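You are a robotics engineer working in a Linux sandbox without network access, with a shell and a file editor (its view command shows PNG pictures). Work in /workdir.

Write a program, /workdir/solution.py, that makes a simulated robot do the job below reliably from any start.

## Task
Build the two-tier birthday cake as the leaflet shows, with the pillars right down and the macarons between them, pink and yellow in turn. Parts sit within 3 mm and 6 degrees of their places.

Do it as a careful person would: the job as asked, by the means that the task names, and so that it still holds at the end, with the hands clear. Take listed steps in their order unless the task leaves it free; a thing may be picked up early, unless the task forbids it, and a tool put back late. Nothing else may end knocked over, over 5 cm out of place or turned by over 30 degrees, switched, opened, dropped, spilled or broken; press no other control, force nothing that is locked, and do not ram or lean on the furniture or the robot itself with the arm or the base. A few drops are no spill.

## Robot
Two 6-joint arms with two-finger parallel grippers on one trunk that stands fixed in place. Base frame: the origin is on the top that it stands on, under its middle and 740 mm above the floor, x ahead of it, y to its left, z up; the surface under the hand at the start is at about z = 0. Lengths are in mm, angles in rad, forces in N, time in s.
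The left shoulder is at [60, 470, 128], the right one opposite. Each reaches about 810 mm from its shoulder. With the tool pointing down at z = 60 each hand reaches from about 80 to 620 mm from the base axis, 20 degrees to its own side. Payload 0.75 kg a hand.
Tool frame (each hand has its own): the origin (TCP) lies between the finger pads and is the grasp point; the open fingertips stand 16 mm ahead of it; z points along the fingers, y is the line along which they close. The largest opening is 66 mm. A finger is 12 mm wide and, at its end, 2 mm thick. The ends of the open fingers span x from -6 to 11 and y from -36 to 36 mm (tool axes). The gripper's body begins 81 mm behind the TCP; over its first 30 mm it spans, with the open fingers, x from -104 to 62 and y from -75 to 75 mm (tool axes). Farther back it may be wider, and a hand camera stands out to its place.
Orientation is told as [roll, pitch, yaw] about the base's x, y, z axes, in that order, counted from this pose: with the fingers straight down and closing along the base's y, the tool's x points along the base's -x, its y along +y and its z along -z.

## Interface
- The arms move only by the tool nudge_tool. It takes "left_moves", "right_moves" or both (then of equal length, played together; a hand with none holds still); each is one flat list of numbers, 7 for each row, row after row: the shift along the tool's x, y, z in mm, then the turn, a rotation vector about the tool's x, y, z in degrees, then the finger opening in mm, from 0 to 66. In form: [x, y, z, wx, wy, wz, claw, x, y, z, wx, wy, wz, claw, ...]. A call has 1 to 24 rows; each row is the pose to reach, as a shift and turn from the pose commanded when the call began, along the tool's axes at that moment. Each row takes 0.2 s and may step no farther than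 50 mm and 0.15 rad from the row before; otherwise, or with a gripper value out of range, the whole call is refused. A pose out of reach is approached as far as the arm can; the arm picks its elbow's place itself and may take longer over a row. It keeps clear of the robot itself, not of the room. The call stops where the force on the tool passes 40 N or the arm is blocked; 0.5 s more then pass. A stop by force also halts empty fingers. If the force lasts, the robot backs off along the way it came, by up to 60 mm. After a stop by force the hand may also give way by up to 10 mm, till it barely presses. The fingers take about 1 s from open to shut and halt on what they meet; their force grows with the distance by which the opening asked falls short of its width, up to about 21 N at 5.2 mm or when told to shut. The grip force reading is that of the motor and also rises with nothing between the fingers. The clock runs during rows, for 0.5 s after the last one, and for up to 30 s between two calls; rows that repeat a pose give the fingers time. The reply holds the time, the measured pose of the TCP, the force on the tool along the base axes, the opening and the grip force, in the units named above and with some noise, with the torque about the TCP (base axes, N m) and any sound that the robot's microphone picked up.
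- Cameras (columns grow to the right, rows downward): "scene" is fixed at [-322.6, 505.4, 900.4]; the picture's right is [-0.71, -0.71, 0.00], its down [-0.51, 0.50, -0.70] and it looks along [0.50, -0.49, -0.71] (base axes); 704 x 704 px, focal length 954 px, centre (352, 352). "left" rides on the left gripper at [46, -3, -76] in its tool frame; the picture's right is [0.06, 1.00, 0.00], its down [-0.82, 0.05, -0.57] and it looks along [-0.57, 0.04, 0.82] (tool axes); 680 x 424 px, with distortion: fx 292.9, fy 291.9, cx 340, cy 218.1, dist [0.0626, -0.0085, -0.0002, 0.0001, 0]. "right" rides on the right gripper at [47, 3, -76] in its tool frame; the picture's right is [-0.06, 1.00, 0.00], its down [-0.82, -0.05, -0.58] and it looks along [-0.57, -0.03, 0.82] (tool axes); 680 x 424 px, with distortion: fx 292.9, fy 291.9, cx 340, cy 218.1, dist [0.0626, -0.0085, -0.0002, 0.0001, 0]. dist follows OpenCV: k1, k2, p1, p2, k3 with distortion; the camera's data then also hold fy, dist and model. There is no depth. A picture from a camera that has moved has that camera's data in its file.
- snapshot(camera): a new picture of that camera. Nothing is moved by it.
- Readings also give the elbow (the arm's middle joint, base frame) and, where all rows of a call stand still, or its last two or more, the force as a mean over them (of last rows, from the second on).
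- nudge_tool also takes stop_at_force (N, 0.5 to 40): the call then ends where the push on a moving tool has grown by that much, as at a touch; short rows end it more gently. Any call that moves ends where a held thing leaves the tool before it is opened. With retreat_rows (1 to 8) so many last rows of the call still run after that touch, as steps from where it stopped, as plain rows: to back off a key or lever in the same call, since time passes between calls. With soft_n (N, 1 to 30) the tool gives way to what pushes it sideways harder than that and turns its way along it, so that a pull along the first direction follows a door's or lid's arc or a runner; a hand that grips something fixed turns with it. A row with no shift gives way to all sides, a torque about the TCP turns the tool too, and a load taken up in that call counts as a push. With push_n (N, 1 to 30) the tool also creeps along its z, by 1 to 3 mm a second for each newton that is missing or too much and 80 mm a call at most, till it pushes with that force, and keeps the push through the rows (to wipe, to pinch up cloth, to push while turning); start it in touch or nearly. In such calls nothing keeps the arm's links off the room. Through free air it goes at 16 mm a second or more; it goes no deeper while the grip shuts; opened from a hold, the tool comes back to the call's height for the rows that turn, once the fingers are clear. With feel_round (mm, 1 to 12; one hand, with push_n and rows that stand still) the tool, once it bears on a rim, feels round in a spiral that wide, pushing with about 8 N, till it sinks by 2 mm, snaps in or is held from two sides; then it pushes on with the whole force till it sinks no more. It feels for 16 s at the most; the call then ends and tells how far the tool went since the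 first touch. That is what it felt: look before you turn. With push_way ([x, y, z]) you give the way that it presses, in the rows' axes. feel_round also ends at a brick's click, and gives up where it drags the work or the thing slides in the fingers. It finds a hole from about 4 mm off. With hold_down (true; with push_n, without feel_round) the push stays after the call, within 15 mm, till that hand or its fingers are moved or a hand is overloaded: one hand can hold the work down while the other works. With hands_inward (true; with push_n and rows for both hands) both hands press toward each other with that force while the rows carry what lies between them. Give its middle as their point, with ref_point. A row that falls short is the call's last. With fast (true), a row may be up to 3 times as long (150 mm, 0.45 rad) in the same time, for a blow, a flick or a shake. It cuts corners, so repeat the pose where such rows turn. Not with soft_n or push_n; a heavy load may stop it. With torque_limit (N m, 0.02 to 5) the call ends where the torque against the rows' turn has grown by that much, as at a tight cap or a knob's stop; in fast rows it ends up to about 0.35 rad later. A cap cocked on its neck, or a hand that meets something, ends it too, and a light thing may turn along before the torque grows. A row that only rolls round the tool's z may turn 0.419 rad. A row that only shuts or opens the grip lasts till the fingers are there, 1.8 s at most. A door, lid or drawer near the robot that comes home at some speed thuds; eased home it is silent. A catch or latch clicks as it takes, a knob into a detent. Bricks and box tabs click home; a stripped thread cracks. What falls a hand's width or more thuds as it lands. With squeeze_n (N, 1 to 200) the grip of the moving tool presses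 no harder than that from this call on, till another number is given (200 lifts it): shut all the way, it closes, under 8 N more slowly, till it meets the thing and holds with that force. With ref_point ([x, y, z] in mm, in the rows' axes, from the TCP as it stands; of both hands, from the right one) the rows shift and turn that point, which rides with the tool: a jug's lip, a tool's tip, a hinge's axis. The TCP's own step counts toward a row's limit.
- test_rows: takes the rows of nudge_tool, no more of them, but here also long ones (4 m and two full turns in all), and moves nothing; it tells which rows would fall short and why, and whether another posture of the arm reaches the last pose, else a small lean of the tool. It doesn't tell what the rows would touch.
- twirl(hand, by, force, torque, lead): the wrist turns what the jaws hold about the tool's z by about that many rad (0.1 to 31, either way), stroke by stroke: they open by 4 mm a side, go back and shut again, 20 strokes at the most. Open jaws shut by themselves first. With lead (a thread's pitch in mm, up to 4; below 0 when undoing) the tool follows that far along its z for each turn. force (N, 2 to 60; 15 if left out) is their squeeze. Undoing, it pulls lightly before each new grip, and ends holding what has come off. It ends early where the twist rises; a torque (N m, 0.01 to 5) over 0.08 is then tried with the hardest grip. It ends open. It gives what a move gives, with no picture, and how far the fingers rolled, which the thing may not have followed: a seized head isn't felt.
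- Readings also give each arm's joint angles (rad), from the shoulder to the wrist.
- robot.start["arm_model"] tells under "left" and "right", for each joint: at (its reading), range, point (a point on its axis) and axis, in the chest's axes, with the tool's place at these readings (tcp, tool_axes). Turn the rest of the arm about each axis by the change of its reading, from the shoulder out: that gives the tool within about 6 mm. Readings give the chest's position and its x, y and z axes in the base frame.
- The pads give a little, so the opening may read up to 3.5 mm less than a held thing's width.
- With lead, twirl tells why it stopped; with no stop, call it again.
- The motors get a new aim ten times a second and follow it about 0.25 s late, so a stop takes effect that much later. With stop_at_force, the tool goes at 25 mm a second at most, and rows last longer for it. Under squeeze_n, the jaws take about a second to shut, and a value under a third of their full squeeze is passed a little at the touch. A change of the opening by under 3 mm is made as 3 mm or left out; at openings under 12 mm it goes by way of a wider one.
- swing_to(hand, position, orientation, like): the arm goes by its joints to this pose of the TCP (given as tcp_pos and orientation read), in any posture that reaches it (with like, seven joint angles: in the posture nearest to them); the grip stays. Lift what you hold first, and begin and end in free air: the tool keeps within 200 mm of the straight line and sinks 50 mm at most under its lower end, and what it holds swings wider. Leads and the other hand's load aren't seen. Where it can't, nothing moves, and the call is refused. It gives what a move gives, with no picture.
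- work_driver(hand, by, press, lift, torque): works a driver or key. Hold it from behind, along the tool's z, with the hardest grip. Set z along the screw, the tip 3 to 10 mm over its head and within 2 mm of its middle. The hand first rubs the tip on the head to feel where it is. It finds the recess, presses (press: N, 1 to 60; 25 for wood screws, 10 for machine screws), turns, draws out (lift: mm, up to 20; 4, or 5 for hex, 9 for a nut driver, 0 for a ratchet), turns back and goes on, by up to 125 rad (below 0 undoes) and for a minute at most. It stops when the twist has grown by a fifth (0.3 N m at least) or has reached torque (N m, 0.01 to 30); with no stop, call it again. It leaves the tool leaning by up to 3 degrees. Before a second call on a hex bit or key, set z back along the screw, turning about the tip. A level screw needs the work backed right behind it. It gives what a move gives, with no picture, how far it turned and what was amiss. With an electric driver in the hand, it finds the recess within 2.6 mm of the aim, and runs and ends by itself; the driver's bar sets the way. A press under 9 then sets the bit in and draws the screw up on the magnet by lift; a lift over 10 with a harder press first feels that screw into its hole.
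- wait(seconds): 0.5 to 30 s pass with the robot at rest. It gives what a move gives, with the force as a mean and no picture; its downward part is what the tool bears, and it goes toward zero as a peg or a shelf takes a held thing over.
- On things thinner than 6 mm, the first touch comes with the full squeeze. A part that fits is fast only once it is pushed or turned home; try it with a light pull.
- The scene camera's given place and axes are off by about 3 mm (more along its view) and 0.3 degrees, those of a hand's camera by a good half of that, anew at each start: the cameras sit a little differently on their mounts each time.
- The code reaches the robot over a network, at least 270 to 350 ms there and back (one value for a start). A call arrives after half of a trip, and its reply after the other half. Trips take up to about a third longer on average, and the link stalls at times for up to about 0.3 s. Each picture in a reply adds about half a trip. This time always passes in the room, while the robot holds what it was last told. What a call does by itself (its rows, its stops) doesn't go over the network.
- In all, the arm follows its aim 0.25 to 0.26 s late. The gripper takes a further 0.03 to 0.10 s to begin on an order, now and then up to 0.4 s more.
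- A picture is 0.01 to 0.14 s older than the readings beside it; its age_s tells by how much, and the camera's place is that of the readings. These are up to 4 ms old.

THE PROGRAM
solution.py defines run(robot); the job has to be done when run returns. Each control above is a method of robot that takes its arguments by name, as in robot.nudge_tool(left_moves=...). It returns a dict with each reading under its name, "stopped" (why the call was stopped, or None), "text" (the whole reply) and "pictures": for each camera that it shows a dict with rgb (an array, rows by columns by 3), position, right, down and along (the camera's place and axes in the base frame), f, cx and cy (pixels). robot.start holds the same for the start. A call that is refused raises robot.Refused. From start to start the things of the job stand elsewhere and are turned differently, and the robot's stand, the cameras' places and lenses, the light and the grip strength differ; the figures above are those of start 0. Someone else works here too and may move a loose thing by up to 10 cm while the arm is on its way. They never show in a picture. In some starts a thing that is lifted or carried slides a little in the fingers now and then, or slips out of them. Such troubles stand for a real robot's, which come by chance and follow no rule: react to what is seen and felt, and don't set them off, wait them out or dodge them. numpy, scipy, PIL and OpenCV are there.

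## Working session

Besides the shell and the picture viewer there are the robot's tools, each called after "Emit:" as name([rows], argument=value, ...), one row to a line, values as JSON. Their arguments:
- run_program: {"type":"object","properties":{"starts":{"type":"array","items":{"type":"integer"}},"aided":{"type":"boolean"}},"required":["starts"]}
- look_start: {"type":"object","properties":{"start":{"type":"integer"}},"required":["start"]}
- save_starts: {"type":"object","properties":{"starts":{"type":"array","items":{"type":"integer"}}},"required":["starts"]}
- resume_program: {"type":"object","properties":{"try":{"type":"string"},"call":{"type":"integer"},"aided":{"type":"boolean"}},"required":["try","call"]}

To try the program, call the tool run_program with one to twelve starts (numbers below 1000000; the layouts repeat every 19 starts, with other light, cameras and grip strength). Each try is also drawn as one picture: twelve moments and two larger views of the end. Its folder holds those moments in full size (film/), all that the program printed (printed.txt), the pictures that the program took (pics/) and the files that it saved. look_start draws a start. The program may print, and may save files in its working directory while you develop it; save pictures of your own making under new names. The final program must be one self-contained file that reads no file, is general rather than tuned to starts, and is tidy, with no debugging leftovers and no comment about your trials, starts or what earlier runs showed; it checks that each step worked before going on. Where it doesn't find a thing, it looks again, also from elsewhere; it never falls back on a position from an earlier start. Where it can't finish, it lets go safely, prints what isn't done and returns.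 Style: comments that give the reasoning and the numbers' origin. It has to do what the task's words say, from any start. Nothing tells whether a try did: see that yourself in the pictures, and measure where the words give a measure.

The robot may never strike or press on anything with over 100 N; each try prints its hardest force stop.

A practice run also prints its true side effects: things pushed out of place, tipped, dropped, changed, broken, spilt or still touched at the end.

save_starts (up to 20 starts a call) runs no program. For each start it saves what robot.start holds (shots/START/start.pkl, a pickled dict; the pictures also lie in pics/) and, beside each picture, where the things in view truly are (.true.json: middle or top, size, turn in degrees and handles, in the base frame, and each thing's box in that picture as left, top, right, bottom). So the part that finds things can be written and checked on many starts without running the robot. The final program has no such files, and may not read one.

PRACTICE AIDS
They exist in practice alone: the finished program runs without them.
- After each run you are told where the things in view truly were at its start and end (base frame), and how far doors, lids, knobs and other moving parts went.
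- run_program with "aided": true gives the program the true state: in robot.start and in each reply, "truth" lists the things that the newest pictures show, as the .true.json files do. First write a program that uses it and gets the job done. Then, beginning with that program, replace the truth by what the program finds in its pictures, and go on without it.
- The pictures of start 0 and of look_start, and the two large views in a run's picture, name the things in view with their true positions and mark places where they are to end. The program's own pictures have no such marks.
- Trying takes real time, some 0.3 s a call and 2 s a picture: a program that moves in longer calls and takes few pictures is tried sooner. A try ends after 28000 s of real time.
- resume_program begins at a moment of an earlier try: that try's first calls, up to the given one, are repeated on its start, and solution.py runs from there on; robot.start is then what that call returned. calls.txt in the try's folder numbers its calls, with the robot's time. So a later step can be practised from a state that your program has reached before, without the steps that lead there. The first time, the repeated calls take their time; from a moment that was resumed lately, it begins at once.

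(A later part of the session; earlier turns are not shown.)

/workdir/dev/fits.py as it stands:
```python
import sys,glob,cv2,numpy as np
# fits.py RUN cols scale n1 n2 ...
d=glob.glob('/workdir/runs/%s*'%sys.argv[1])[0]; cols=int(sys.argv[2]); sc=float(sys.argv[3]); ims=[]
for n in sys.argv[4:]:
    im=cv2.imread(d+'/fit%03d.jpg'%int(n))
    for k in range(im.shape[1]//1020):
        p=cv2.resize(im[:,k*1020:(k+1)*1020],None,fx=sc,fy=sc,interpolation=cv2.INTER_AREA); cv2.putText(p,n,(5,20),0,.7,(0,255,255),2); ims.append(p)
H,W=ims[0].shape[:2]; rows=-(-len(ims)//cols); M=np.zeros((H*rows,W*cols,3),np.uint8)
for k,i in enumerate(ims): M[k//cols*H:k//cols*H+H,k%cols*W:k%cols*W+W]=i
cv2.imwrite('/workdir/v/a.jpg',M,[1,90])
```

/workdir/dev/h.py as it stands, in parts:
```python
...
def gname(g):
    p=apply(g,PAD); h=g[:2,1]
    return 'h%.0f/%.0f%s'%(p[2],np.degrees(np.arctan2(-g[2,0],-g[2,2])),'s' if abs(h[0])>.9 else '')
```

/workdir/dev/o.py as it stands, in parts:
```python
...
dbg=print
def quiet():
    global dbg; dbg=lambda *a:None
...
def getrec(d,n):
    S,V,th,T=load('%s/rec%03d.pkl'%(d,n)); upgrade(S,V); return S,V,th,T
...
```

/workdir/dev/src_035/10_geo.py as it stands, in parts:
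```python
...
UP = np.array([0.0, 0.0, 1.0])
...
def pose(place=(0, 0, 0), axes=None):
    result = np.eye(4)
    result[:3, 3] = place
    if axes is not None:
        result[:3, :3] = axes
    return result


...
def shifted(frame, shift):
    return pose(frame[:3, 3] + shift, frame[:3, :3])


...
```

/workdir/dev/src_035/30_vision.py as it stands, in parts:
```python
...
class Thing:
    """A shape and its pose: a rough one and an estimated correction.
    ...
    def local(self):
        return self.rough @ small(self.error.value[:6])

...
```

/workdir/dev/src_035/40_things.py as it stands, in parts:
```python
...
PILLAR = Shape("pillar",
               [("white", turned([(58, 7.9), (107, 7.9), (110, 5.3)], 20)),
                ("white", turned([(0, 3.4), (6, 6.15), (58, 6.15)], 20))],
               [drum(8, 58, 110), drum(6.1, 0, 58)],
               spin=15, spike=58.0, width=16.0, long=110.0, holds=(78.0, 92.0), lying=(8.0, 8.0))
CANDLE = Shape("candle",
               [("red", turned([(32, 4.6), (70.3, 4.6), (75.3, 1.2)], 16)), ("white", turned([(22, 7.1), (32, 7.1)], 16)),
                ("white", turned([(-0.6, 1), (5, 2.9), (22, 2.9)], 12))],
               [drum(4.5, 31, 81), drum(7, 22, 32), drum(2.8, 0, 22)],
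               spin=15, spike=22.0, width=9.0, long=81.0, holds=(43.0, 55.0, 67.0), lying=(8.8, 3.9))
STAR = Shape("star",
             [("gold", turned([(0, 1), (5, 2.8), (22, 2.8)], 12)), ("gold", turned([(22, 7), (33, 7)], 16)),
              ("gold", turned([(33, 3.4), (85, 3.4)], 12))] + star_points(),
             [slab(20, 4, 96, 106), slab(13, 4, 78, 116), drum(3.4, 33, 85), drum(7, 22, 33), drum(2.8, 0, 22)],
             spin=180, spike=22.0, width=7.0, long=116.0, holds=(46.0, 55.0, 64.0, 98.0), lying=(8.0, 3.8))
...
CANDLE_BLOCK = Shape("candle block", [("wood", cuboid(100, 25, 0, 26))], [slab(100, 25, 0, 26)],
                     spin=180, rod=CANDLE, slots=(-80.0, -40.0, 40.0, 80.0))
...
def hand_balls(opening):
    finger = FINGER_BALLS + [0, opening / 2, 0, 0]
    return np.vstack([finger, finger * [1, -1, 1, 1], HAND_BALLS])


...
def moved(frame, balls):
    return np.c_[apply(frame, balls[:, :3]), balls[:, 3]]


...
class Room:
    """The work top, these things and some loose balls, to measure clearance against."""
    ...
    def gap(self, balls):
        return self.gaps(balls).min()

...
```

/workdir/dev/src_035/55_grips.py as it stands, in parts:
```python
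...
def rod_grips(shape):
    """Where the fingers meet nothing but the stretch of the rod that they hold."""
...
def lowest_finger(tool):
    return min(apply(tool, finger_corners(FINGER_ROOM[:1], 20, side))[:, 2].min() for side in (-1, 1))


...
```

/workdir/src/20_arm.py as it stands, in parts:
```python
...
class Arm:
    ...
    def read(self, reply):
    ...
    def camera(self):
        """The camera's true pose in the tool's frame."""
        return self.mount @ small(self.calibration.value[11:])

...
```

View /workdir/v/a.jpg

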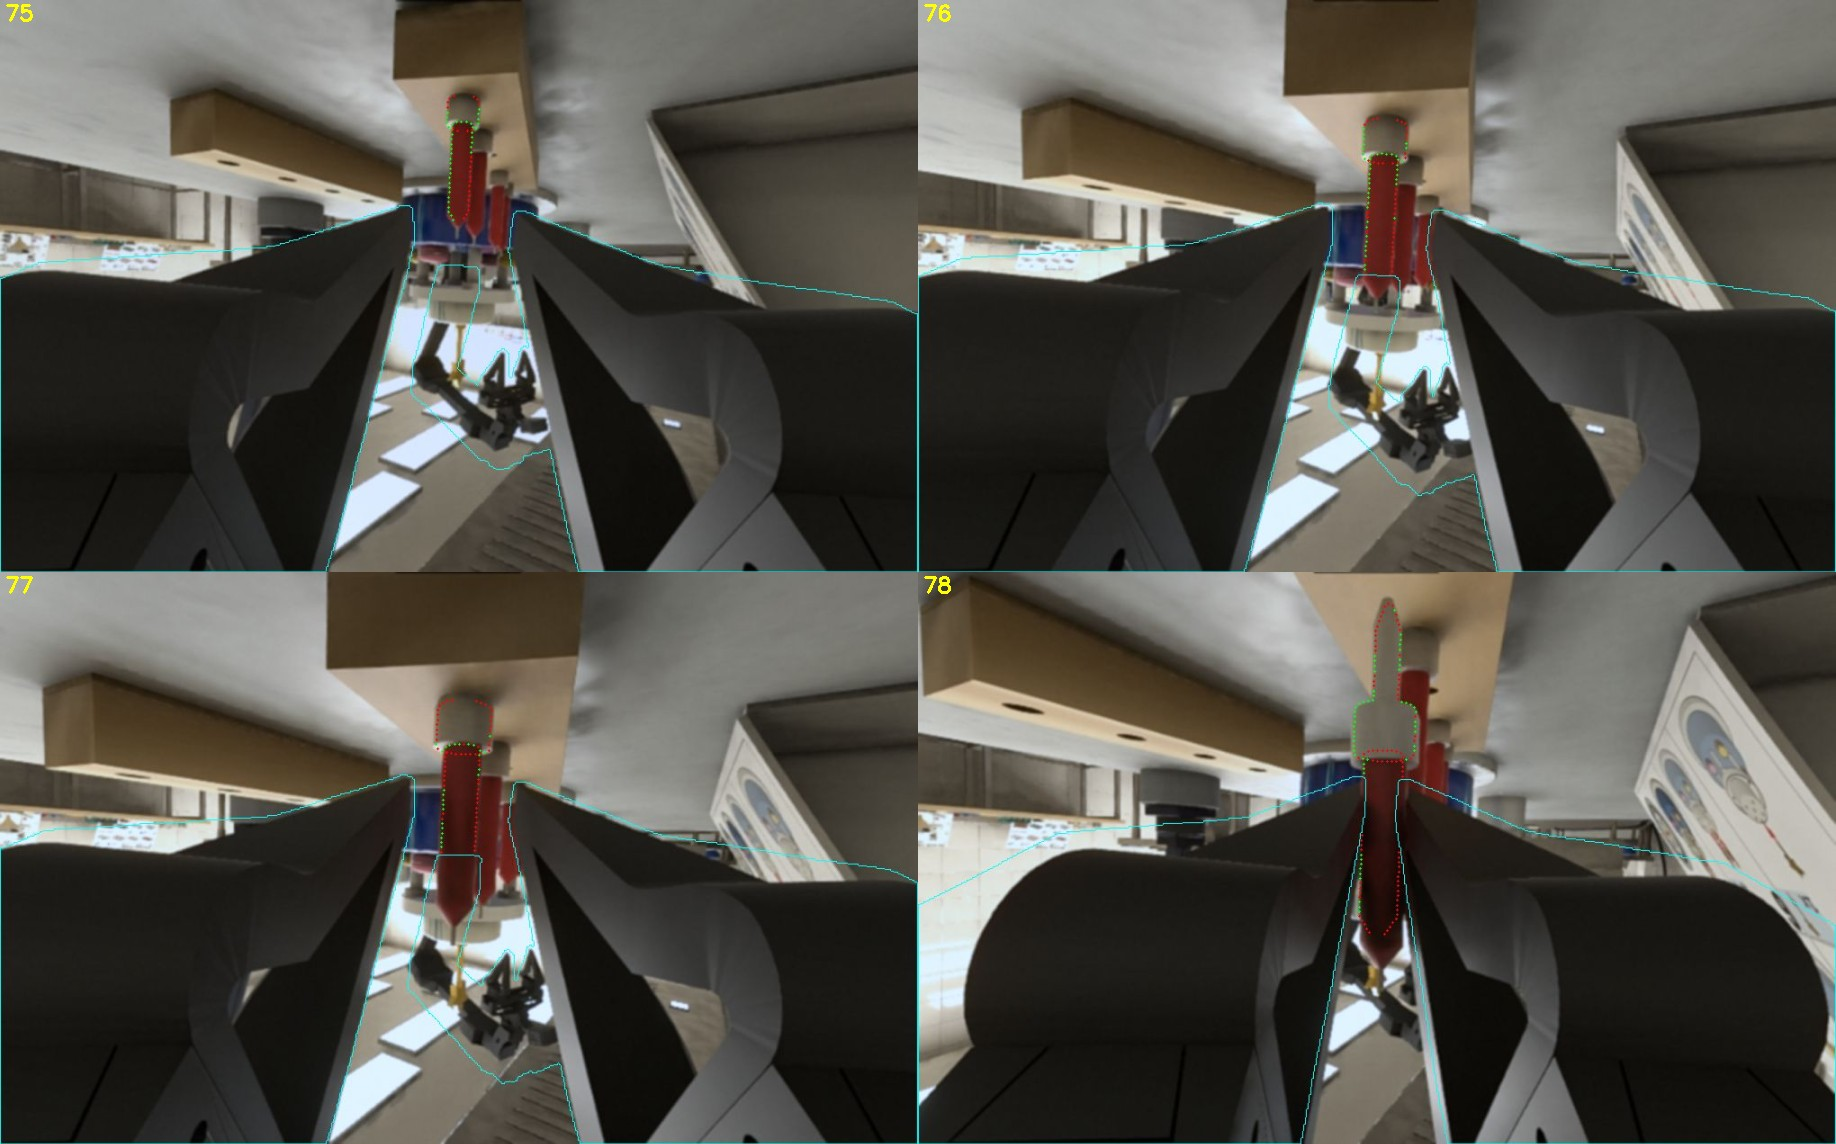

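```bash
cd /workdir && python3 dev/fits.py 035_start70 2 0.9 79 80 87; cat dev/bench.py; cat dev/bshow.py
```

```text
"""bench.py TAG [stride] : replays recorded fits with the current source"""
import sys,re,glob,multiprocessing as mp
exec(open('/workdir/dev/o.py').read()); quiet(); cv2.setNumThreads(1)
RUNS=os.environ.get('RUNS','033').split()
NAMES={}
def jobs():
    J=[]
    for r in RUNS:
        for d in sorted(glob.glob('/workdir/runs/%s_*'%r)):
            for k,n,nm in re.findall(r'(?s)(close|gauge|check) rec(\d+).*?fit\d+ ([^\n]*)',open(d+'/dbg.txt').read()): J.append((d,k,int(n))); NAMES[J[-1]]=nm
    return J
def centre(t): return apply(t.frame(),[0,0,{'top tier':19,'large cake':35}.get(t.shape.name,getattr(t.shape,'long',0)/2)])
def replay(d,k,n):
    global _measure
    S,V,th,T=getrec(d,n); out=dict(d=d[-11:],k=k,n=n,name=(th[0] if k!='check' else th[1]).shape.name if len(th)>1 or k!='check' else '-',views=len(V))
    t=th[0] if k!='check' else th[-1]
    if k=='gauge':
        arm=V[0].arm; was=arm.hold[0]; S.note_slip(arm,V); out['slipped']=arm.hold[0] is not was
        in_hand(arm,*arm.hold)
    ta=_measure(S,V,th)
    out['agree']=agreement(ta,t); out['others']=[agreement(ta,u) for u in th if u is not t and agreement(ta,u,1)==agreement(ta,u)]
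    out['err']=max(np.abs(v.error.value/VIEW_SPREAD).max() for v in V)
    if k=='gauge': out['dy']=(apply(t.local,apply(inverse(was),PAD))-PAD)[1]
    if len(th)>1:
        b=th[1] if k=='gauge' else th[0]
        tb=true_of(b,T,centre(b)); tt=true_of(t,T,centre(t))
        if 'yaw' in tb and 'yaw' in tt:
            dy=np.radians(wrap(tb['yaw']-np.degrees(bearing(b.frame()[:3,0])),90))
            out['rel']=(about_z(dy)@(centre(t)-centre(b))-(np.array(tt['centre'])-tb['centre']))
            u=unit((centre(t)-centre(b))*[1,1,0]); out['rt']=np.array([out['rel']@u,out['rel']@np.cross(UP,u),out['rel'][2]])
    return out,S,V,th
def one(j):
    try: return replay(*j)[0]
    except Exception: traceback.print_exc()
def report(R):
    for k in ('close','gauge','check'):
        for nm in ('pillar','macaron','top tier','star','candle'):
            r=[o for o in R if o['k']==k and nm in o['name']]
            if not r: continue
            a=np.array([o['agree'] for o in r]); rel=np.array([length(o['rel'][:2]) for o in r if 'rel' in o] or [0]); ot=np.array([x for o in r for x in o['others'] if x==x] or [1])
            print('%-6s%-9s n%4d agree mean %.3f p5 %.2f min %.2f <.5:%2d | others %.3f <.5:%2d | rel med %.2f p95 %.2f max %.1f | viewerr p95 %.1f max %.1f slipped %d dy>1.5 %d'%(k,nm,len(r),a.mean(),np.percentile(a,5),a.min(),(a<.5).sum(),ot.mean(),(ot<.5).sum(),np.median(rel),np.percentile(rel,95),rel.max(),np.percentile([o['err'] for o in r],95),max(o['err'] for o in r),sum(o.get('slipped',0) for o in r),sum(abs(o.get('dy',0))>1.5 for o in r)))
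    for k in ('gauge','check'):
        for nm in ('pillar','macaron','candle'):
            x=np.array([o['rt'] for o in R if o['k']==k and nm in o['name'] and 'rt' in o])
            if len(x): print(k,nm,'radial,tangential,z mean',x.mean(0),'sd',x.std(0))
if __name__=='__main__':
    J=jobs(); J=[j for j in J if len(sys.argv)<3 or j[1] in sys.argv[2]]; J=[j for j in J if os.environ.get('ONLY','') in NAMES[j]]
    t0=time.time()
    with mp.Pool(2) as p: R=[o for o in p.map(one,J,8) if o]
    pickle.dump(R,open('/tmp/b_%s.pkl'%sys.argv[1],'wb')); report(R); print('%.0f s'%(time.time()-t0))
"""bshow.py cols scale start:rec ..."""
import sys
A=sys.argv[1:]; exec(open('/workdir/dev/bench.py').read().split("if __name__")[0])
J={(d.split('start')[1],n):(d,k,n) for d,k,n in jobs()}; ims=[]
def draw(S,V,th,sc=1.5):
    out=[]; room=Room(list(dict.fromkeys(S.things+th)))
    for v in V:
        im=cv2.resize(np.clip(v.rgb,0,255).astype(np.uint8)[...,::-1],None,fx=sc,fy=sc,interpolation=cv2.INTER_CUBIC)
        for t in th:
            fr=t.drawn(V); pts,nr,num=outline(v,t.pieces,fr)
            if len(pts): ok=room.in_sight(v.camera[:3,3],apply(fr,pts),t); pts,nr,num=pts[ok],nr[ok],num[ok]
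            if not len(pts): continue
            px=v.project(apply(fr,pts)); e,g=seek_edges(v,px,nr,np.array([t.pieces[n][0] for n in num]),2)
            for p,q,ok in zip(px,e,g): cv2.circle(im,tuple(int(u) for u in np.round((p+.5)*sc-.5)),1,(0,255,0) if ok and np.linalg.norm(p-q)<1.3 else (0,0,255),-1)
        out.append(im[:int(300*sc),int(70*sc):int(610*sc)].copy())
    return out
if __name__=='__main__':
  for a in A[2:]:
    s,n=a.split(':'); o,S,V,th=replay(*J[s,int(n)]); print(a,o)
    for im in draw(S,V,th,float(A[1])): cv2.putText(im,a,(5,20),0,.7,(0,255,255),2); ims.append(im)
  sheet(ims,int(A[0]),'/workdir/v/a.jpg')
```

View /workdir/v/a.jpg

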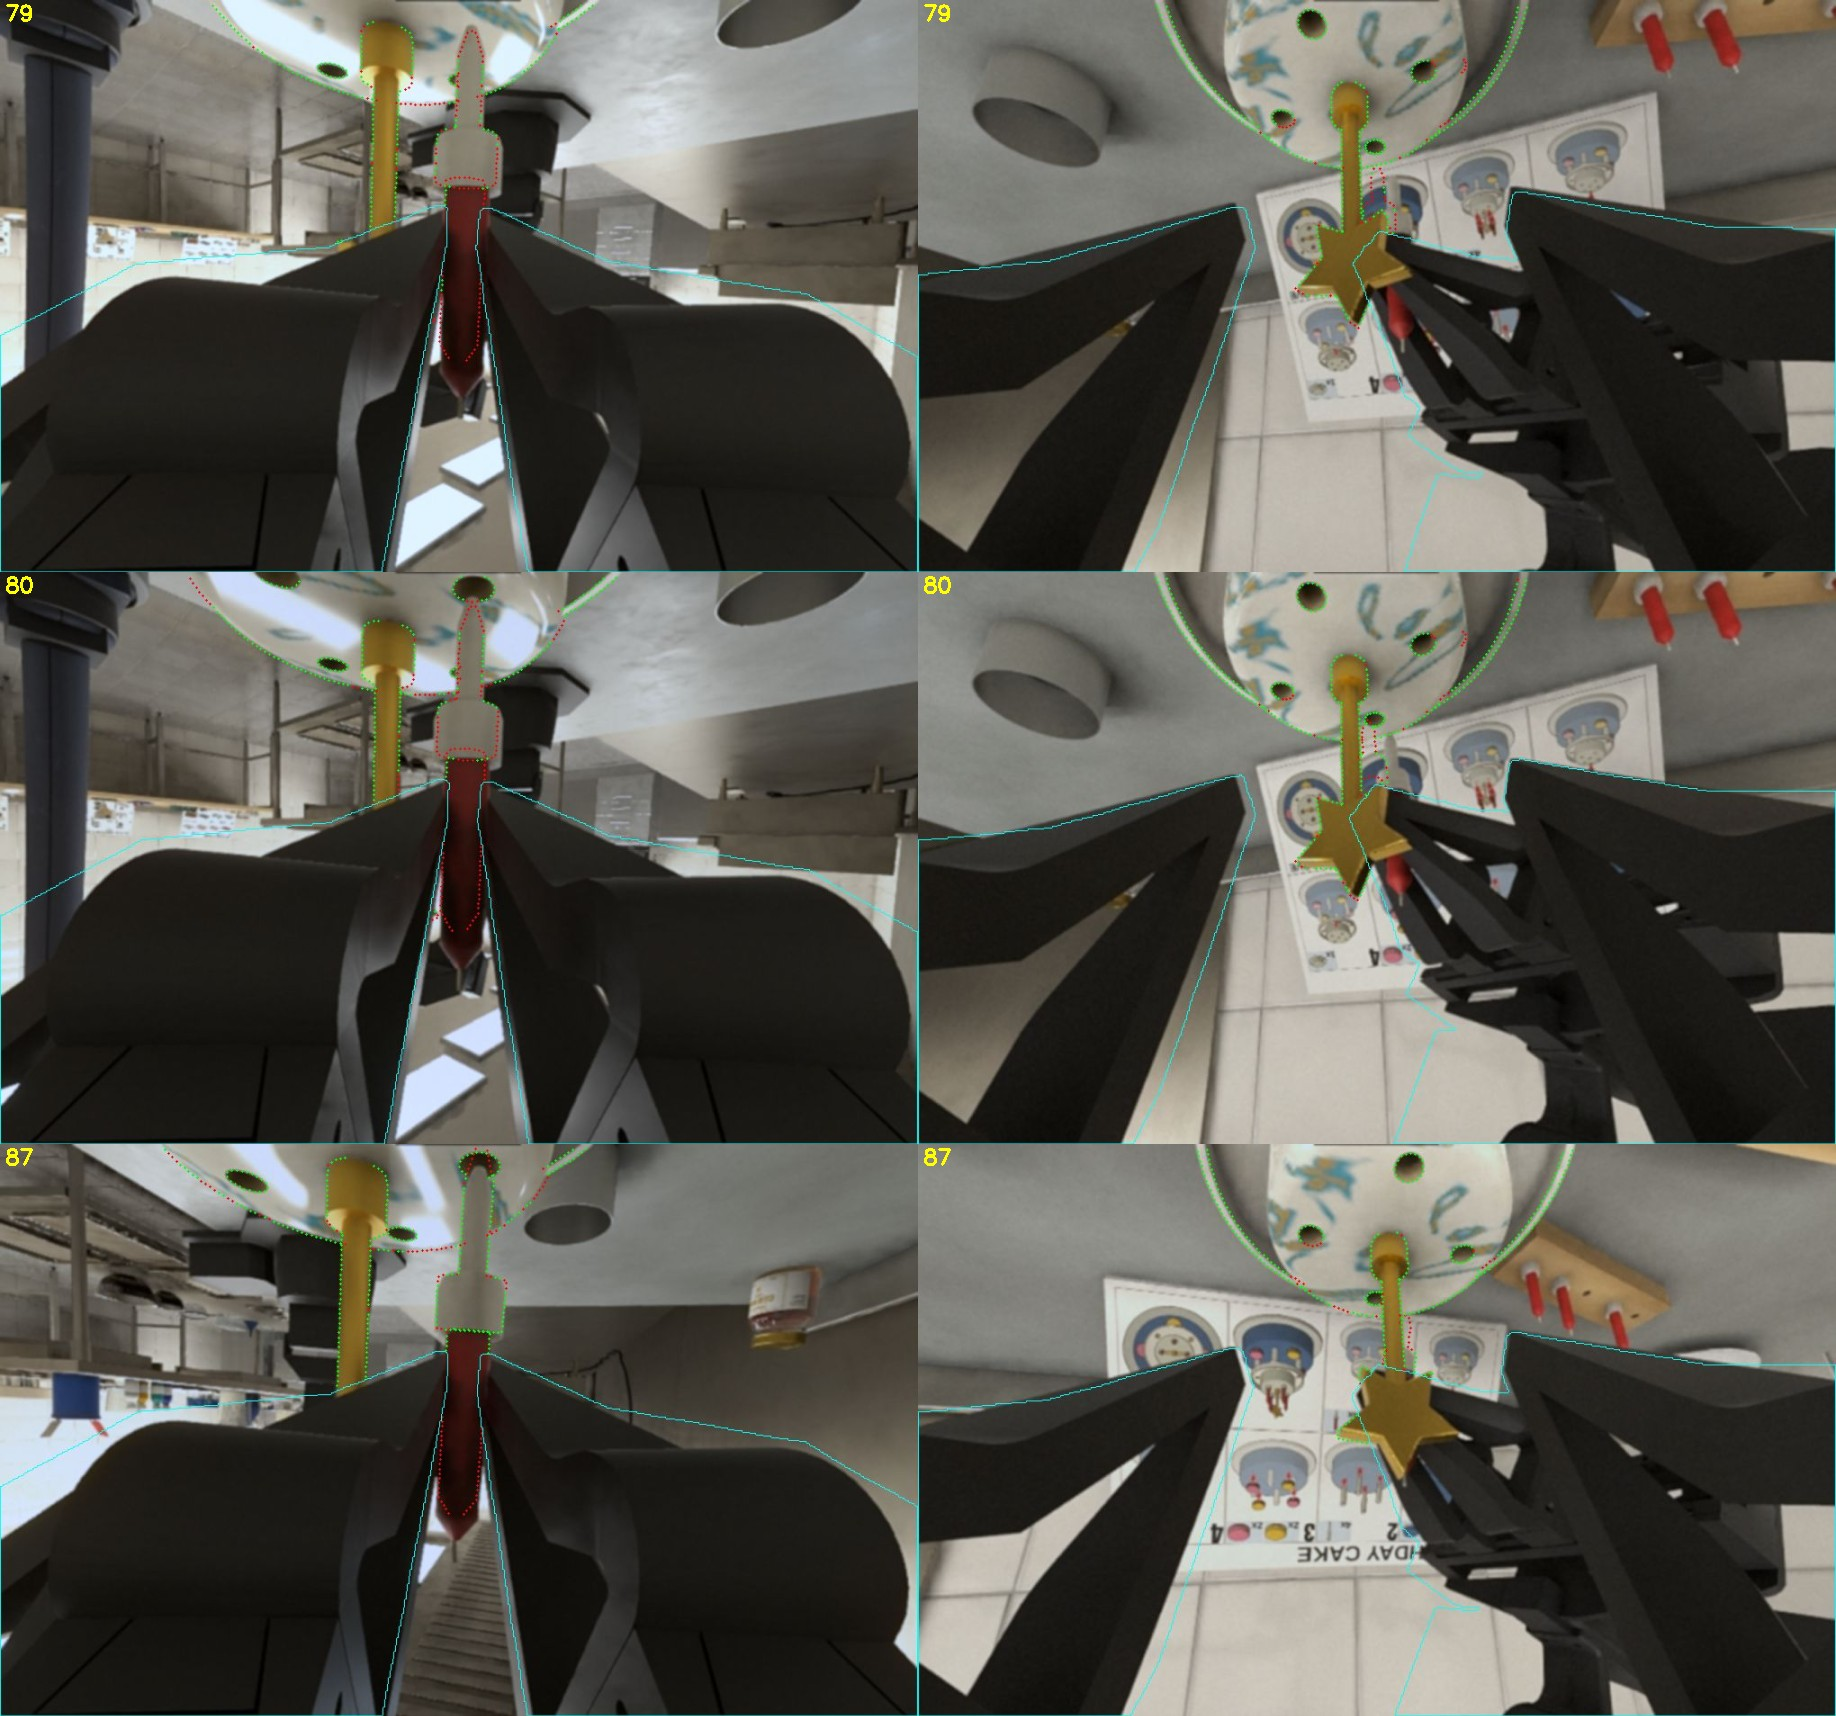

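```bash
cd /workdir && cat dev/o.py; python3 - <<'E'
import re,glob,numpy as np
for nm in ('candle','star','pillar'):
  for d in sorted(glob.glob('/workdir/runs/035_*')):
    t=open(d+'/dbg.txt').read()
    out=[]
    for blk in t.split('PICK ')[1:]:
        if not blk.startswith(nm): continue
        head=blk.split('\n')[0].split()
        ag=re.findall(r'fit\d+ %s ([\d.]+)'%nm,blk)[:6]
        ar=re.search(r'around .*?est-true (\[.*?\])',blk)
        gp=re.findall(r'gap ([\d.]+)',blk)[:2]
        out.append('%s %s %s %s %s'%(head[1][0],head[2],'/'.join(a[1:] for a in ag),ar and re.sub(' +',' ',ar.group(1)),gp))
    if nm!='pillar': print(d[-2:],nm,'\n   '.join(out))
E
```

```text
exec(open('/workdir/dev/dv.py').read()); fit=_fit
exec(open('/workdir/dev/w.py').read())
STARTS=(19,21,23,24,25,28,29,30,33,34,36,37)
dbg=print
def quiet():
    global dbg; dbg=lambda *a:None
def getsv(n):
    D=load(f'/workdir/runs/030_start{n}/sv.pkl')
    for v in D['views']+D['close']: v.balance(1.0)
    return D
def prep(n):
    D=getsv(n); V=D['views']; S=D['S']
    for arm in S.arms:
        own=[v for v in V if v.arm is arm]; g=CELLS[50:190:4,90:350:4]
        arm.gain=128/np.median(np.vstack([v.sample(v.project(g))[v.shows(v.project(g))] for v in own]),0)
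        for v in V+D['close']:
            if v.arm is arm: v.balance(arm.gain)
    return D,V,S
def fingers(v):
    arm=v.arm; b=v.blocked.copy(); v.blocked[:]=0
    ends = Shape("fingers", [("black", finger_corners(FINGER, v.gap, side)) for side in (-1, 1)], [])
    f = Thing(ends, arm.tool, arm).doubt([0.3, 0.05, 0.3, 0, 0, 0], arm.tool[:3, :3])
    a=agreement(_fit([v], [f], (10, 6, 3, 2), [arm.calibration]), f); v.blocked=b; return a
def upgrade(S,views=()):
    for a in S.arms:
        c=a.calibration
        if len(c.value)==15:
            c.value=np.insert(c.value,9,[0,0]); c.cov=np.insert(np.insert(c.cov,[9,9],0,0),[9,9],0,1); c.cov[9,9]=c.cov[10,10]=1; c.expected=c.value.copy()
    for t in S.stock+[S.riser]+S.things:
        if not hasattr(t.error,'expected'): t.error.expected=t.error.value.copy()
    for v in views:
        v.cached=(None,None); v.balance(v.arm.gain)
        if not hasattr(v.error,'expected'): v.error.expected=np.zeros(6)
def getrec(d,n):
    S,V,th,T=load('%s/rec%03d.pkl'%(d,n)); upgrade(S,V); return S,V,th,T
NM={'pillar':'white cake pillar','candle':'red candle','star':'gold star topper','top tier':'small white cake','large cake':'large blue cake'}
def true_of(t,T,c=None):
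    c=t.place if c is None else c
    return min(T.get(NM.get(t.shape.name,t.shape.name),[{'centre':[9e3]*3}]),key=lambda u:length(np.array(u['centre'])-c))
57 candle l h43/45s .75/.76/.76/.72/.84/.80 [-1.5 -0.5 -0.5] ['8.5', '8.5']
   r h43/45 .89/.85/.89/.70/.71 [-1.2 0.3 -0.5] ['8.3', '8.3']
   l h43/45s .79/.81/.80/.75/.80/.74 [-1.3 -0.6 -0.5] ['8.5', '8.5']
   l h43/30 .82/.82/.85/.83/.74/.74 [-2.4 -0. -0.5] ['8.5', '8.5']
58 candle l h43/30 .76/.78/.81/.63/.72/.78 [-0.8 7.1 -0.5] ['12.8', '12.8']
   l h43/75 .82/.80/.76/.59/.79/.82 [-1.2 6.7 -0.5] ['8.3', '8.3']
   l h43/45s .72/.76/.77/.55/.73/.70 [-2.3 7.2 -0.5] ['8.6', '8.6']
   l h43/30s .74/.70/.75/.67/.66/.74 [-1.9 6.7 -0.5] ['8.6', '8.6']
59 candle l h43/67 .85/.86/.80/.88/.84/.84 [-0.5 4. -0.5] ['8.6', '8.6']
   r h43/45 .67/.63/.60/.53/.63/.60 [ 0.3 4.9 -0.5] ['12.7', '12.7']
   l h43/45 .75/.76/.77/.69/.67/.76 [ 0.1 3.6 -0.5] ['8.6', '8.6']
   l h43/30 .86/.81/.88/.69/.72/.74 [ 0.4 2.4 -0.5] ['8.6', '8.6']
60 candle l h43/45s .80/.74/.80/.62/.69/.72 [ 0.1 -0. -0.5] ['8.6', '8.6']
   r h43/58 .91/.85/.77/.69/.68/.70 [ 1.3 -1.5 -0.5] ['8.6', '8.6']
   l h43/45s .73/.75/.77/.54/.64/.67 [-0.7 1.3 -0.5] ['8.6', '8.6']
   l h43/30 .85/.83/.82/.70/.81/.78 [ 2. 3.1 -0.5] ['8.6', '8.6']
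61 candle l h43/58 .81/.87/.78/.85/.83/.81 [-0.5 3.9 -0.5] ['8.4', '8.4']
   l h43/75 .76/.83/.70/.71/.78/.72 [ 0. 4.7 -0.5] ['8.4', '8.4']
   l h43/45 .87/.86/.85/.61/.77/.72 [-1.6 -0. -0.5] ['8.4', '8.4']
   l h43/30s .90/.92/.94/.85/.77/.71 [-1. 1.6 -0.5] ['8.4', '8.4']
62 candle 
63 candle l h43/58 .83/.85/.84/.84/.84/.86 [ 1.1 4.5 -0.5] ['8.5', '8.5']
   l h43/30 .92/.94/.92/.86/.71/.79 [ 2.3 4.1 -0.5] ['8.5', '8.5']
   r h43/45 .85/.80/.87/.77/.72/.72 [1.6 1.7 2. ] ['8.5', '8.5']
   l h43/45 .77/.80/.79/.65/.76/.74 [-0.4 3.5 -0.5] ['8.5', '8.5']
   l h43/30s .90/.94/.93/.83/.79/.71 [ 2.3 3.8 -0.5] ['8.5', '8.5']
64 candle l h43/30 .90/.89/.92/.80/.85/.78 [ 1.7 6.2 -0.5] ['8.5', '8.5']
   l h43/58 .84/.79/.74/.82/.78/.79 [ 1.9 6.2 -0.5] ['8.5', '8.5']
   l h43/45 .83/.85/.86/.78/.81/.82 [ 0.1 5.5 -0.5] ['8.5', '8.5']
   l h43/30 .87/.88/.89/.75/.85/.85 [-0.2 5.7 -0.5] ['8.5', '8.5']
65 candle l h43/45 .86/.87/.87/.81/.82/.84 [ 2.8 1.1 -0.5] ['8.5', '8.5']
   l h43/30 .83/.87/.88/.79/.74/.80 [ 3.2 0.6 -0.5] ['8.5', '8.5']
   r h43/45 .77/.82/.81/.61/.70/.69 [ 2. -0.2 1.8] ['8.5', '8.5']
   l h43/45 .94/.93/.95/.83/.75/.71 [ 4. 0.3 -0.5] ['8.5', '8.5']
   l h43/30 .81/.86/.89/.70/.75/.74 [ 2.9 0.8 -0.5] ['8.5', '8.5']
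68 candle l h43/45 .80/.79/.80/.78/.84/.77 [12.2 -2.4 -0.5] ['8.4', '8.4']
   l h43/75 .89/.87/.92/.80/.79/.81 [10.4 -2.6 -0.5] ['8.4', '8.4']
   l h43/45 .77/.79/.77/.72/.80/.78 [11.1 -3.3 -0.5] ['8.4', '8.4']
   l h43/30 .78/.88/.86/.68/.81/.76 [12. -3.1 -0.5] ['8.4', '8.4']
70 candle l h43/58 .61/.54/.47/.55/.38/.31 [ 1.4 -7.9 -0.5] ['6.7', '6.3']
   l h43/30 .90/.93/.90/.86/.73/.79 [ 7.2 0.4 -0.5] ['8.5', '8.5']
   r h43/45 .85/.87/.88/.70/.74/.80 [ 2.8 -1.6 1. ] ['8.5', '8.5']
   l h43/45s .89/.91/.88/.67/.79/.75 [ 7. 0.5 -0.5] ['8.5', '8.5']
   l h43/30s .92/.93/.94/.79/.78/.80 [ 7.2 -0.4 -0.5] ['8.5', '8.5']
72 candle l h43/45s .85/.84/.81/.81/.84/.82 [ 4. 2. -0.5] ['8.6', '8.6']
   r h43/58 .85/.85/.85 [ 2.3 -2.8 -0.5] []
   l h43/30 .77/.76/.76/.79/.71/.67 [ 2.7 0.9 -0.5] ['8.6', '8.6']
   r h43/45 .84/.83/.84/.68/.72/.73 [ 1.9 -1. 1.6] ['8.6', '8.6']
   l h43/45s .82/.78/.78/.77/.76/.74 [ 4.2 1.5 -0.5] ['8.6', '8.6']
   l h43/30 .87/.87/.88/.75/.77/.78 [ 2.8 0.7 -0.5] ['8.6', '8.6']
57 star l h47/82s .89/.94/.97/.91/.92/.87 [-2. 0.1 -0.1] ['5.7', '5.7']
58 star l h57/75s .78/.69/.72/.79/.89/.86 [-0.1 8.1 -0.1] ['5.8', '5.8']
59 star r h47/75s .80/.76/.82/.83/.88/.90 [ 2.1 2.1 -0.1] ['5.7', '5.7']
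60 star l h55/82s .81/.78/.85/.80/.92/.93 [ 3.7 2.3 -0.1] ['5.7', '5.7']
61 star l h64/-90s .93/.82/.94/.84/.93/.91 [-1. 1.9 -0.1] ['5.6', '5.6']
62 star 
63 star l h47/75s .74/.75/.78/.81/.91/.90 [ 1.6 1.9 -0.1] ['5.5', '5.5']
64 star l h47/75s .83/.72/.89/.84/.84/.88 [-0. 6.7 -0.1] ['5.4', '5.4']
65 star l h47/75s .80/.87/.94/.85/.87/.87 [ 2.1 0.9 -0.1] ['5.5', '5.5']
68 star l h47/75s .76/.72/.77/.80/.95/.88 [11.4 -1.6 -0.1] ['5.4', '5.4']
70 star l h47/75s .94/.92/.95/.87/.90/.91 [ 5.6 0.1 -0.1] ['5.5', '5.5']
72 star l h47/-75s .87/.79/.89/.98/.93/.91 [ 2.8 1.4 -0.1] ['5.8', '5.8']
```

```bash
cd /workdir && export OMP_NUM_THREADS=1 OPENBLAS_NUM_THREADS=1 && grep 'MOVED' runs/035_start70/dbg.txt | head -5; cat > /tmp/a.py <<'E'
exec(open('/workdir/dev/o.py').read()); quiet()
d='/workdir/runs/035_start70'
for n in (1,76,77,78):
    S,V,th,T=getrec(d,n)
    print(n,[t['centre'] for t in T['red candle']])
    for t in S.stock:
        if t.shape in (CANDLE,CANDLE_BLOCK): print('   ',t.shape.name,t.place,t.local[:3,3],t.holder and t.holder.shape.name)
    if n>1: print(V[0].camera[:3,3],V[0].arm.bias,V[0].angles)
for sh in (CANDLE,STAR,PILLAR):
  room = Room([Thing(sh, pose(1000 * UP))])
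  for g in rod_grips(sh):
    if sh is not STAR or abs(g[0,1])>.99 or abs(g[1,1])>.99: print(sh.name,gname(g),'%.1f %.1f'%(room.gap(moved(shifted(g, 1000 * UP), hand_balls(sh.width + 4))),room.gap(moved(shifted(g, 1000 * UP), hand_balls(sh.width+2 )))),'low %.1f'%lowest_finger(g),end=' | ')
  print()
E
python3 /tmp/a.py
```

```text
   ~~MOVED white cake pillar [358. -70. 143.] by 236 call 65
   ~~MOVED white cake pillar [282. -73. 141.] by 76 call 106
   ~~MOVED white cake pillar [356.  10. 139.] by 78 call 133
   ~~MOVED white cake pillar [278.   6. 140.] by 78 call 162
   ~~MOVED pink macaron [101.  63. 283.] by 366 call 190
1 [[495.0, 287.0, 45.0], [483.0, 249.0, 45.0], [459.0, 173.0, 45.0], [448.0, 134.0, 45.0]]
    candle block [476.27 210.21   0.  ] [476.27 210.21   0.  ] None
    candle [452.92 133.81   4.  ] [-79.88  -0.2    4.  ] candle block
    candle [464.69 172.07   4.  ] [-39.85  -0.17   4.  ] candle block
    candle [488.38 248.65   4.  ] [40.31 -0.24  4.  ] candle block
    candle [500.04 287.     4.  ] [80.39 -0.08  4.  ] candle block
76 [[495.0, 287.0, 45.0], [483.0, 249.0, 45.0], [459.0, 173.0, 45.0], [448.0, 134.0, 45.0]]
    candle block [476.52 209.9    0.  ] [476.52 209.9    0.  ] None
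    candle [453.05 133.58   4.  ] [-79.85  -0.21   4.  ] candle block
    candle [464.94 171.81   4.  ] [-39.81  -0.22   4.  ] candle block
    candle [488.76 248.35   4.  ] [40.35 -0.29  4.  ] candle block
    candle [500.45 286.71   4.  ] [80.45 -0.08  4.  ] candle block
[592.47 440.16 103.09] [0. 0. 0. 0. 0. 0.] [-0.07  0.97  0.75  0.88  2.02 -2.09]
77 [[495.0, 287.0, 45.0], [483.0, 249.0, 45.0], [459.0, 173.0, 45.0], [448.0, 134.0, 45.0]]
    candle block [476.52 209.9    0.  ] [476.52 209.9    0.  ] None
    candle [453.05 133.58   4.  ] [-79.85  -0.21   4.  ] candle block
    candle [464.94 171.81   4.  ] [-39.81  -0.22   4.  ] candle block
    candle [488.76 248.35   4.  ] [40.35 -0.29  4.  ] candle block
    candle [498.45 283.06   4.  ] [76.37  0.74  4.  ] candle block
[565.29 396.41  73.35] [ 1.01 -0.02  0.28  0.    0.   -0.  ] [ 0.01  0.87  1.04  0.86  1.85 -2.19]
78 [[495.0, 287.0, 45.0], [483.0, 249.0, 45.0], [459.0, 173.0, 45.0], [448.0, 134.0, 45.0]]
    candle block [476.52 209.9    0.  ] [476.52 209.9    0.  ] None
    candle [453.05 133.58   4.  ] [-79.85  -0.21   4.  ] candle block
    candle [464.94 171.81   4.  ] [-39.81  -0.22   4.  ] candle block
    candle [488.76 248.35   4.  ] [40.35 -0.29  4.  ] candle block
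    candle [497.07 280.42   4.  ] [73.44  1.28  4.  ] candle block
[550.98 371.64  61.5 ] [ 0.85 -0.01  0.28  0.    0.   -0.  ] [ 0.05  0.83  1.16  0.87  1.75 -2.23]
candle h43/-90 1.5 0.9 low 37.4 | candle h43/-75 2.0 1.0 low 35.6 | candle h43/-60 2.0 1.0 low 34.4 | candle h43/-45 1.7 1.0 low 33.7 | candle h43/-0 2.0 1.0 low 35.4 | candle h43/15 2.0 1.0 low 34.3 | candle h43/30 1.7 1.0 low 33.7 | candle h43/45 1.9 1.0 low 33.8 | candle h43/58 2.0 1.0 low 34.4 | candle h43/67 2.0 1.0 low 35.1 | candle h43/75 2.0 1.0 low 35.8 | candle h43/82 2.0 1.0 low 36.6 | candle h43/90 1.9 1.1 low 37.6 | candle h55/-90 2.1 1.1 low 49.4 | candle h55/-75 2.0 1.0 low 47.6 | candle h55/-60 2.0 1.0 low 46.4 | candle h55/-45 2.0 1.0 low 45.7 | candle h55/-0 2.0 1.0 low 47.4 | candle h55/15 2.0 1.0 low 46.3 | candle h55/30 2.0 1.0 low 45.7 | candle h55/45 2.0 1.0 low 45.8 | candle h55/58 2.0 1.0 low 46.4 | candle h55/67 2.0 1.0 low 47.1 | candle h55/75 2.0 1.0 low 47.8 | candle h55/82 2.0 1.0 low 48.6 | candle h55/90 2.1 1.1 low 49.6 | candle h55/105 2.0 1.0 low 51.8 | candle h67/-90 2.1 1.1 low 61.4 | candle h67/-75 2.0 1.0 low 59.6 | candle h67/-60 2.0 1.0 low 58.4 | candle h67/-45 2.0 1.0 low 57.7 | candle h67/-0 2.0 1.0 low 59.4 | candle h67/15 2.0 1.0 low 58.3 | candle h67/30 2.0 1.0 low 57.7 | candle h67/45 2.0 1.0 low 57.8 | candle h67/58 2.0 1.0 low 58.4 | candle h67/67 2.0 1.0 low 59.1 | candle h67/75 2.0 1.0 low 59.8 | candle h67/82 2.0 1.0 low 60.6 | candle h67/90 2.1 1.1 low 61.6 | candle h67/105 2.0 1.0 low 63.8 | 
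star h46/-90 2.2 1.2 low 40.4 | star h46/-75 2.1 1.1 low 38.6 | star h46/-60 2.1 1.1 low 37.4 | star h46/-45 2.1 1.1 low 36.7 | star h46/-0 2.1 1.1 low 38.4 | star h46/15 2.1 1.1 low 37.3 | star h46/30 2.1 1.1 low 36.7 | star h46/45 2.1 1.1 low 36.8 | star h46/58 2.1 1.1 low 37.4 | star h46/67 2.1 1.1 low 38.1 | star h46/75 2.1 1.1 low 38.8 | star h46/82 2.1 1.1 low 39.6 | star h46/90 2.2 1.2 low 40.6 | star h46/-90s 2.2 1.2 low 40.4 | star h46/-75s 2.1 1.1 low 38.6 | star h46/-60s 2.1 1.1 low 37.4 | star h46/45s 1.7 1.1 low 36.8 | star h46/58s 2.1 1.1 low 37.4 | star h46/67s 2.1 1.1 low 38.1 | star h46/75s 2.1 1.1 low 38.8 | star h46/82s 2.1 1.1 low 39.6 | star h46/90s 2.2 1.2 low 40.6 | star h55/-90 2.2 1.2 low 49.4 | star h55/-75 2.1 1.1 low 47.6 | star h55/-60 2.0 1.0 low 46.4 | star h55/-45 2.0 1.0 low 45.7 | star h55/-0 2.1 1.1 low 47.4 | star h55/15 2.1 1.1 low 46.3 | star h55/30 2.0 1.0 low 45.7 | star h55/45 2.0 1.0 low 45.8 | star h55/58 2.0 1.0 low 46.4 | star h55/67 2.1 1.1 low 47.1 | star h55/75 2.1 1.1 low 47.8 | star h55/82 2.1 1.1 low 48.6 | star h55/90 2.2 1.2 low 49.6 | star h55/105 2.1 1.1 low 51.8 | star h55/-90s 2.2 1.2 low 49.4 | star h55/-75s 2.1 1.1 low 47.6 | star h55/-60s 2.1 1.1 low 46.4 | star h55/58s 2.1 1.1 low 46.4 | star h55/67s 2.1 1.1 low 47.1 | star h55/75s 2.1 1.1 low 47.8 | star h55/82s 2.1 1.1 low 48.6 | star h55/90s 2.2 1.2 low 49.6 | star h55/105s 2.1 1.1 low 51.8 | star h64/-90 2.1 1.2 low 58.4 | star h64/-75 1.8 0.8 low 56.6 | star h64/-60 1.5 0.6 low 55.4 | star h64/-45 1.5 0.5 low 54.7 | star h64/-0 1.8 0.8 low 56.4 | star h64/15 1.8 0.8 low 55.3 | star h64/30 1.6 0.6 low 54.7 | star h64/45 1.5 0.5 low 54.8 | star h64/58 1.5 0.5 low 55.4 | star h64/67 1.5 0.5 low 56.1 | star h64/75 1.7 0.8 low 56.8 | star h64/82 1.8 0.8 low 57.6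 | star h64/90 2.1 1.2 low 58.6 | star h64/105 2.1 1.1 low 60.8 | star h64/-90s 2.2 1.2 low 58.4 | star h64/-75s 1.6 1.1 low 56.6 | star h64/82s 2.1 1.1 low 57.6 | star h64/90s 2.2 1.2 low 58.6 | star h64/105s 2.1 1.1 low 60.8 | star h98/-90 1.5 0.5 low 92.4 | star h98/-75 1.5 0.5 low 90.6 | star h98/-60 1.5 0.5 low 89.4 | star h98/-45 1.5 0.5 low 88.7 | star h98/-0 1.5 0.5 low 90.4 | star h98/15 1.5 0.5 low 89.3 | star h98/30 1.5 0.5 low 88.7 | star h98/45 1.5 0.5 low 88.8 | star h98/58 1.5 0.5 low 89.4 | star h98/67 1.5 0.5 low 90.1 | star h98/75 1.5 0.5 low 90.8 | star h98/82 1.5 0.5 low 91.6 | star h98/90 1.5 0.5 low 92.6 | star h98/105 1.5 0.5 low 94.8 | 
pillar h78/-90 2.0 1.0 low 72.4 | pillar h78/-75 2.0 1.0 low 70.6 | pillar h78/-60 2.0 1.0 low 69.4 | pillar h78/-45 2.0 1.0 low 68.7 | pillar h78/-0 2.0 1.0 low 70.4 | pillar h78/15 2.0 1.0 low 69.3 | pillar h78/30 2.0 1.0 low 68.7 | pillar h78/45 2.0 1.0 low 68.8 | pillar h78/58 2.0 1.0 low 69.4 | pillar h78/67 2.0 1.0 low 70.1 | pillar h78/75 2.0 1.0 low 70.8 | pillar h78/82 2.0 1.0 low 71.6 | pillar h78/90 2.0 1.0 low 72.6 | pillar h78/105 2.0 1.0 low 74.8 | pillar h92/-90 2.0 1.0 low 86.4 | pillar h92/-75 2.0 1.0 low 84.6 | pillar h92/-60 2.0 1.0 low 83.4 | pillar h92/-45 2.0 1.0 low 82.7 | pillar h92/-0 2.0 1.0 low 84.4 | pillar h92/15 2.0 1.0 low 83.3 | pillar h92/30 2.0 1.0 low 82.7 | pillar h92/45 2.0 1.0 low 82.8 | pillar h92/58 2.0 1.0 low 83.4 | pillar h92/67 2.0 1.0 low 84.1 | pillar h92/75 2.0 1.0 low 84.8 | pillar h92/82 2.0 1.0 low 85.6 | pillar h92/90 2.0 1.0 low 86.6 | pillar h92/105 2.0 1.0 low 88.8 | 
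```

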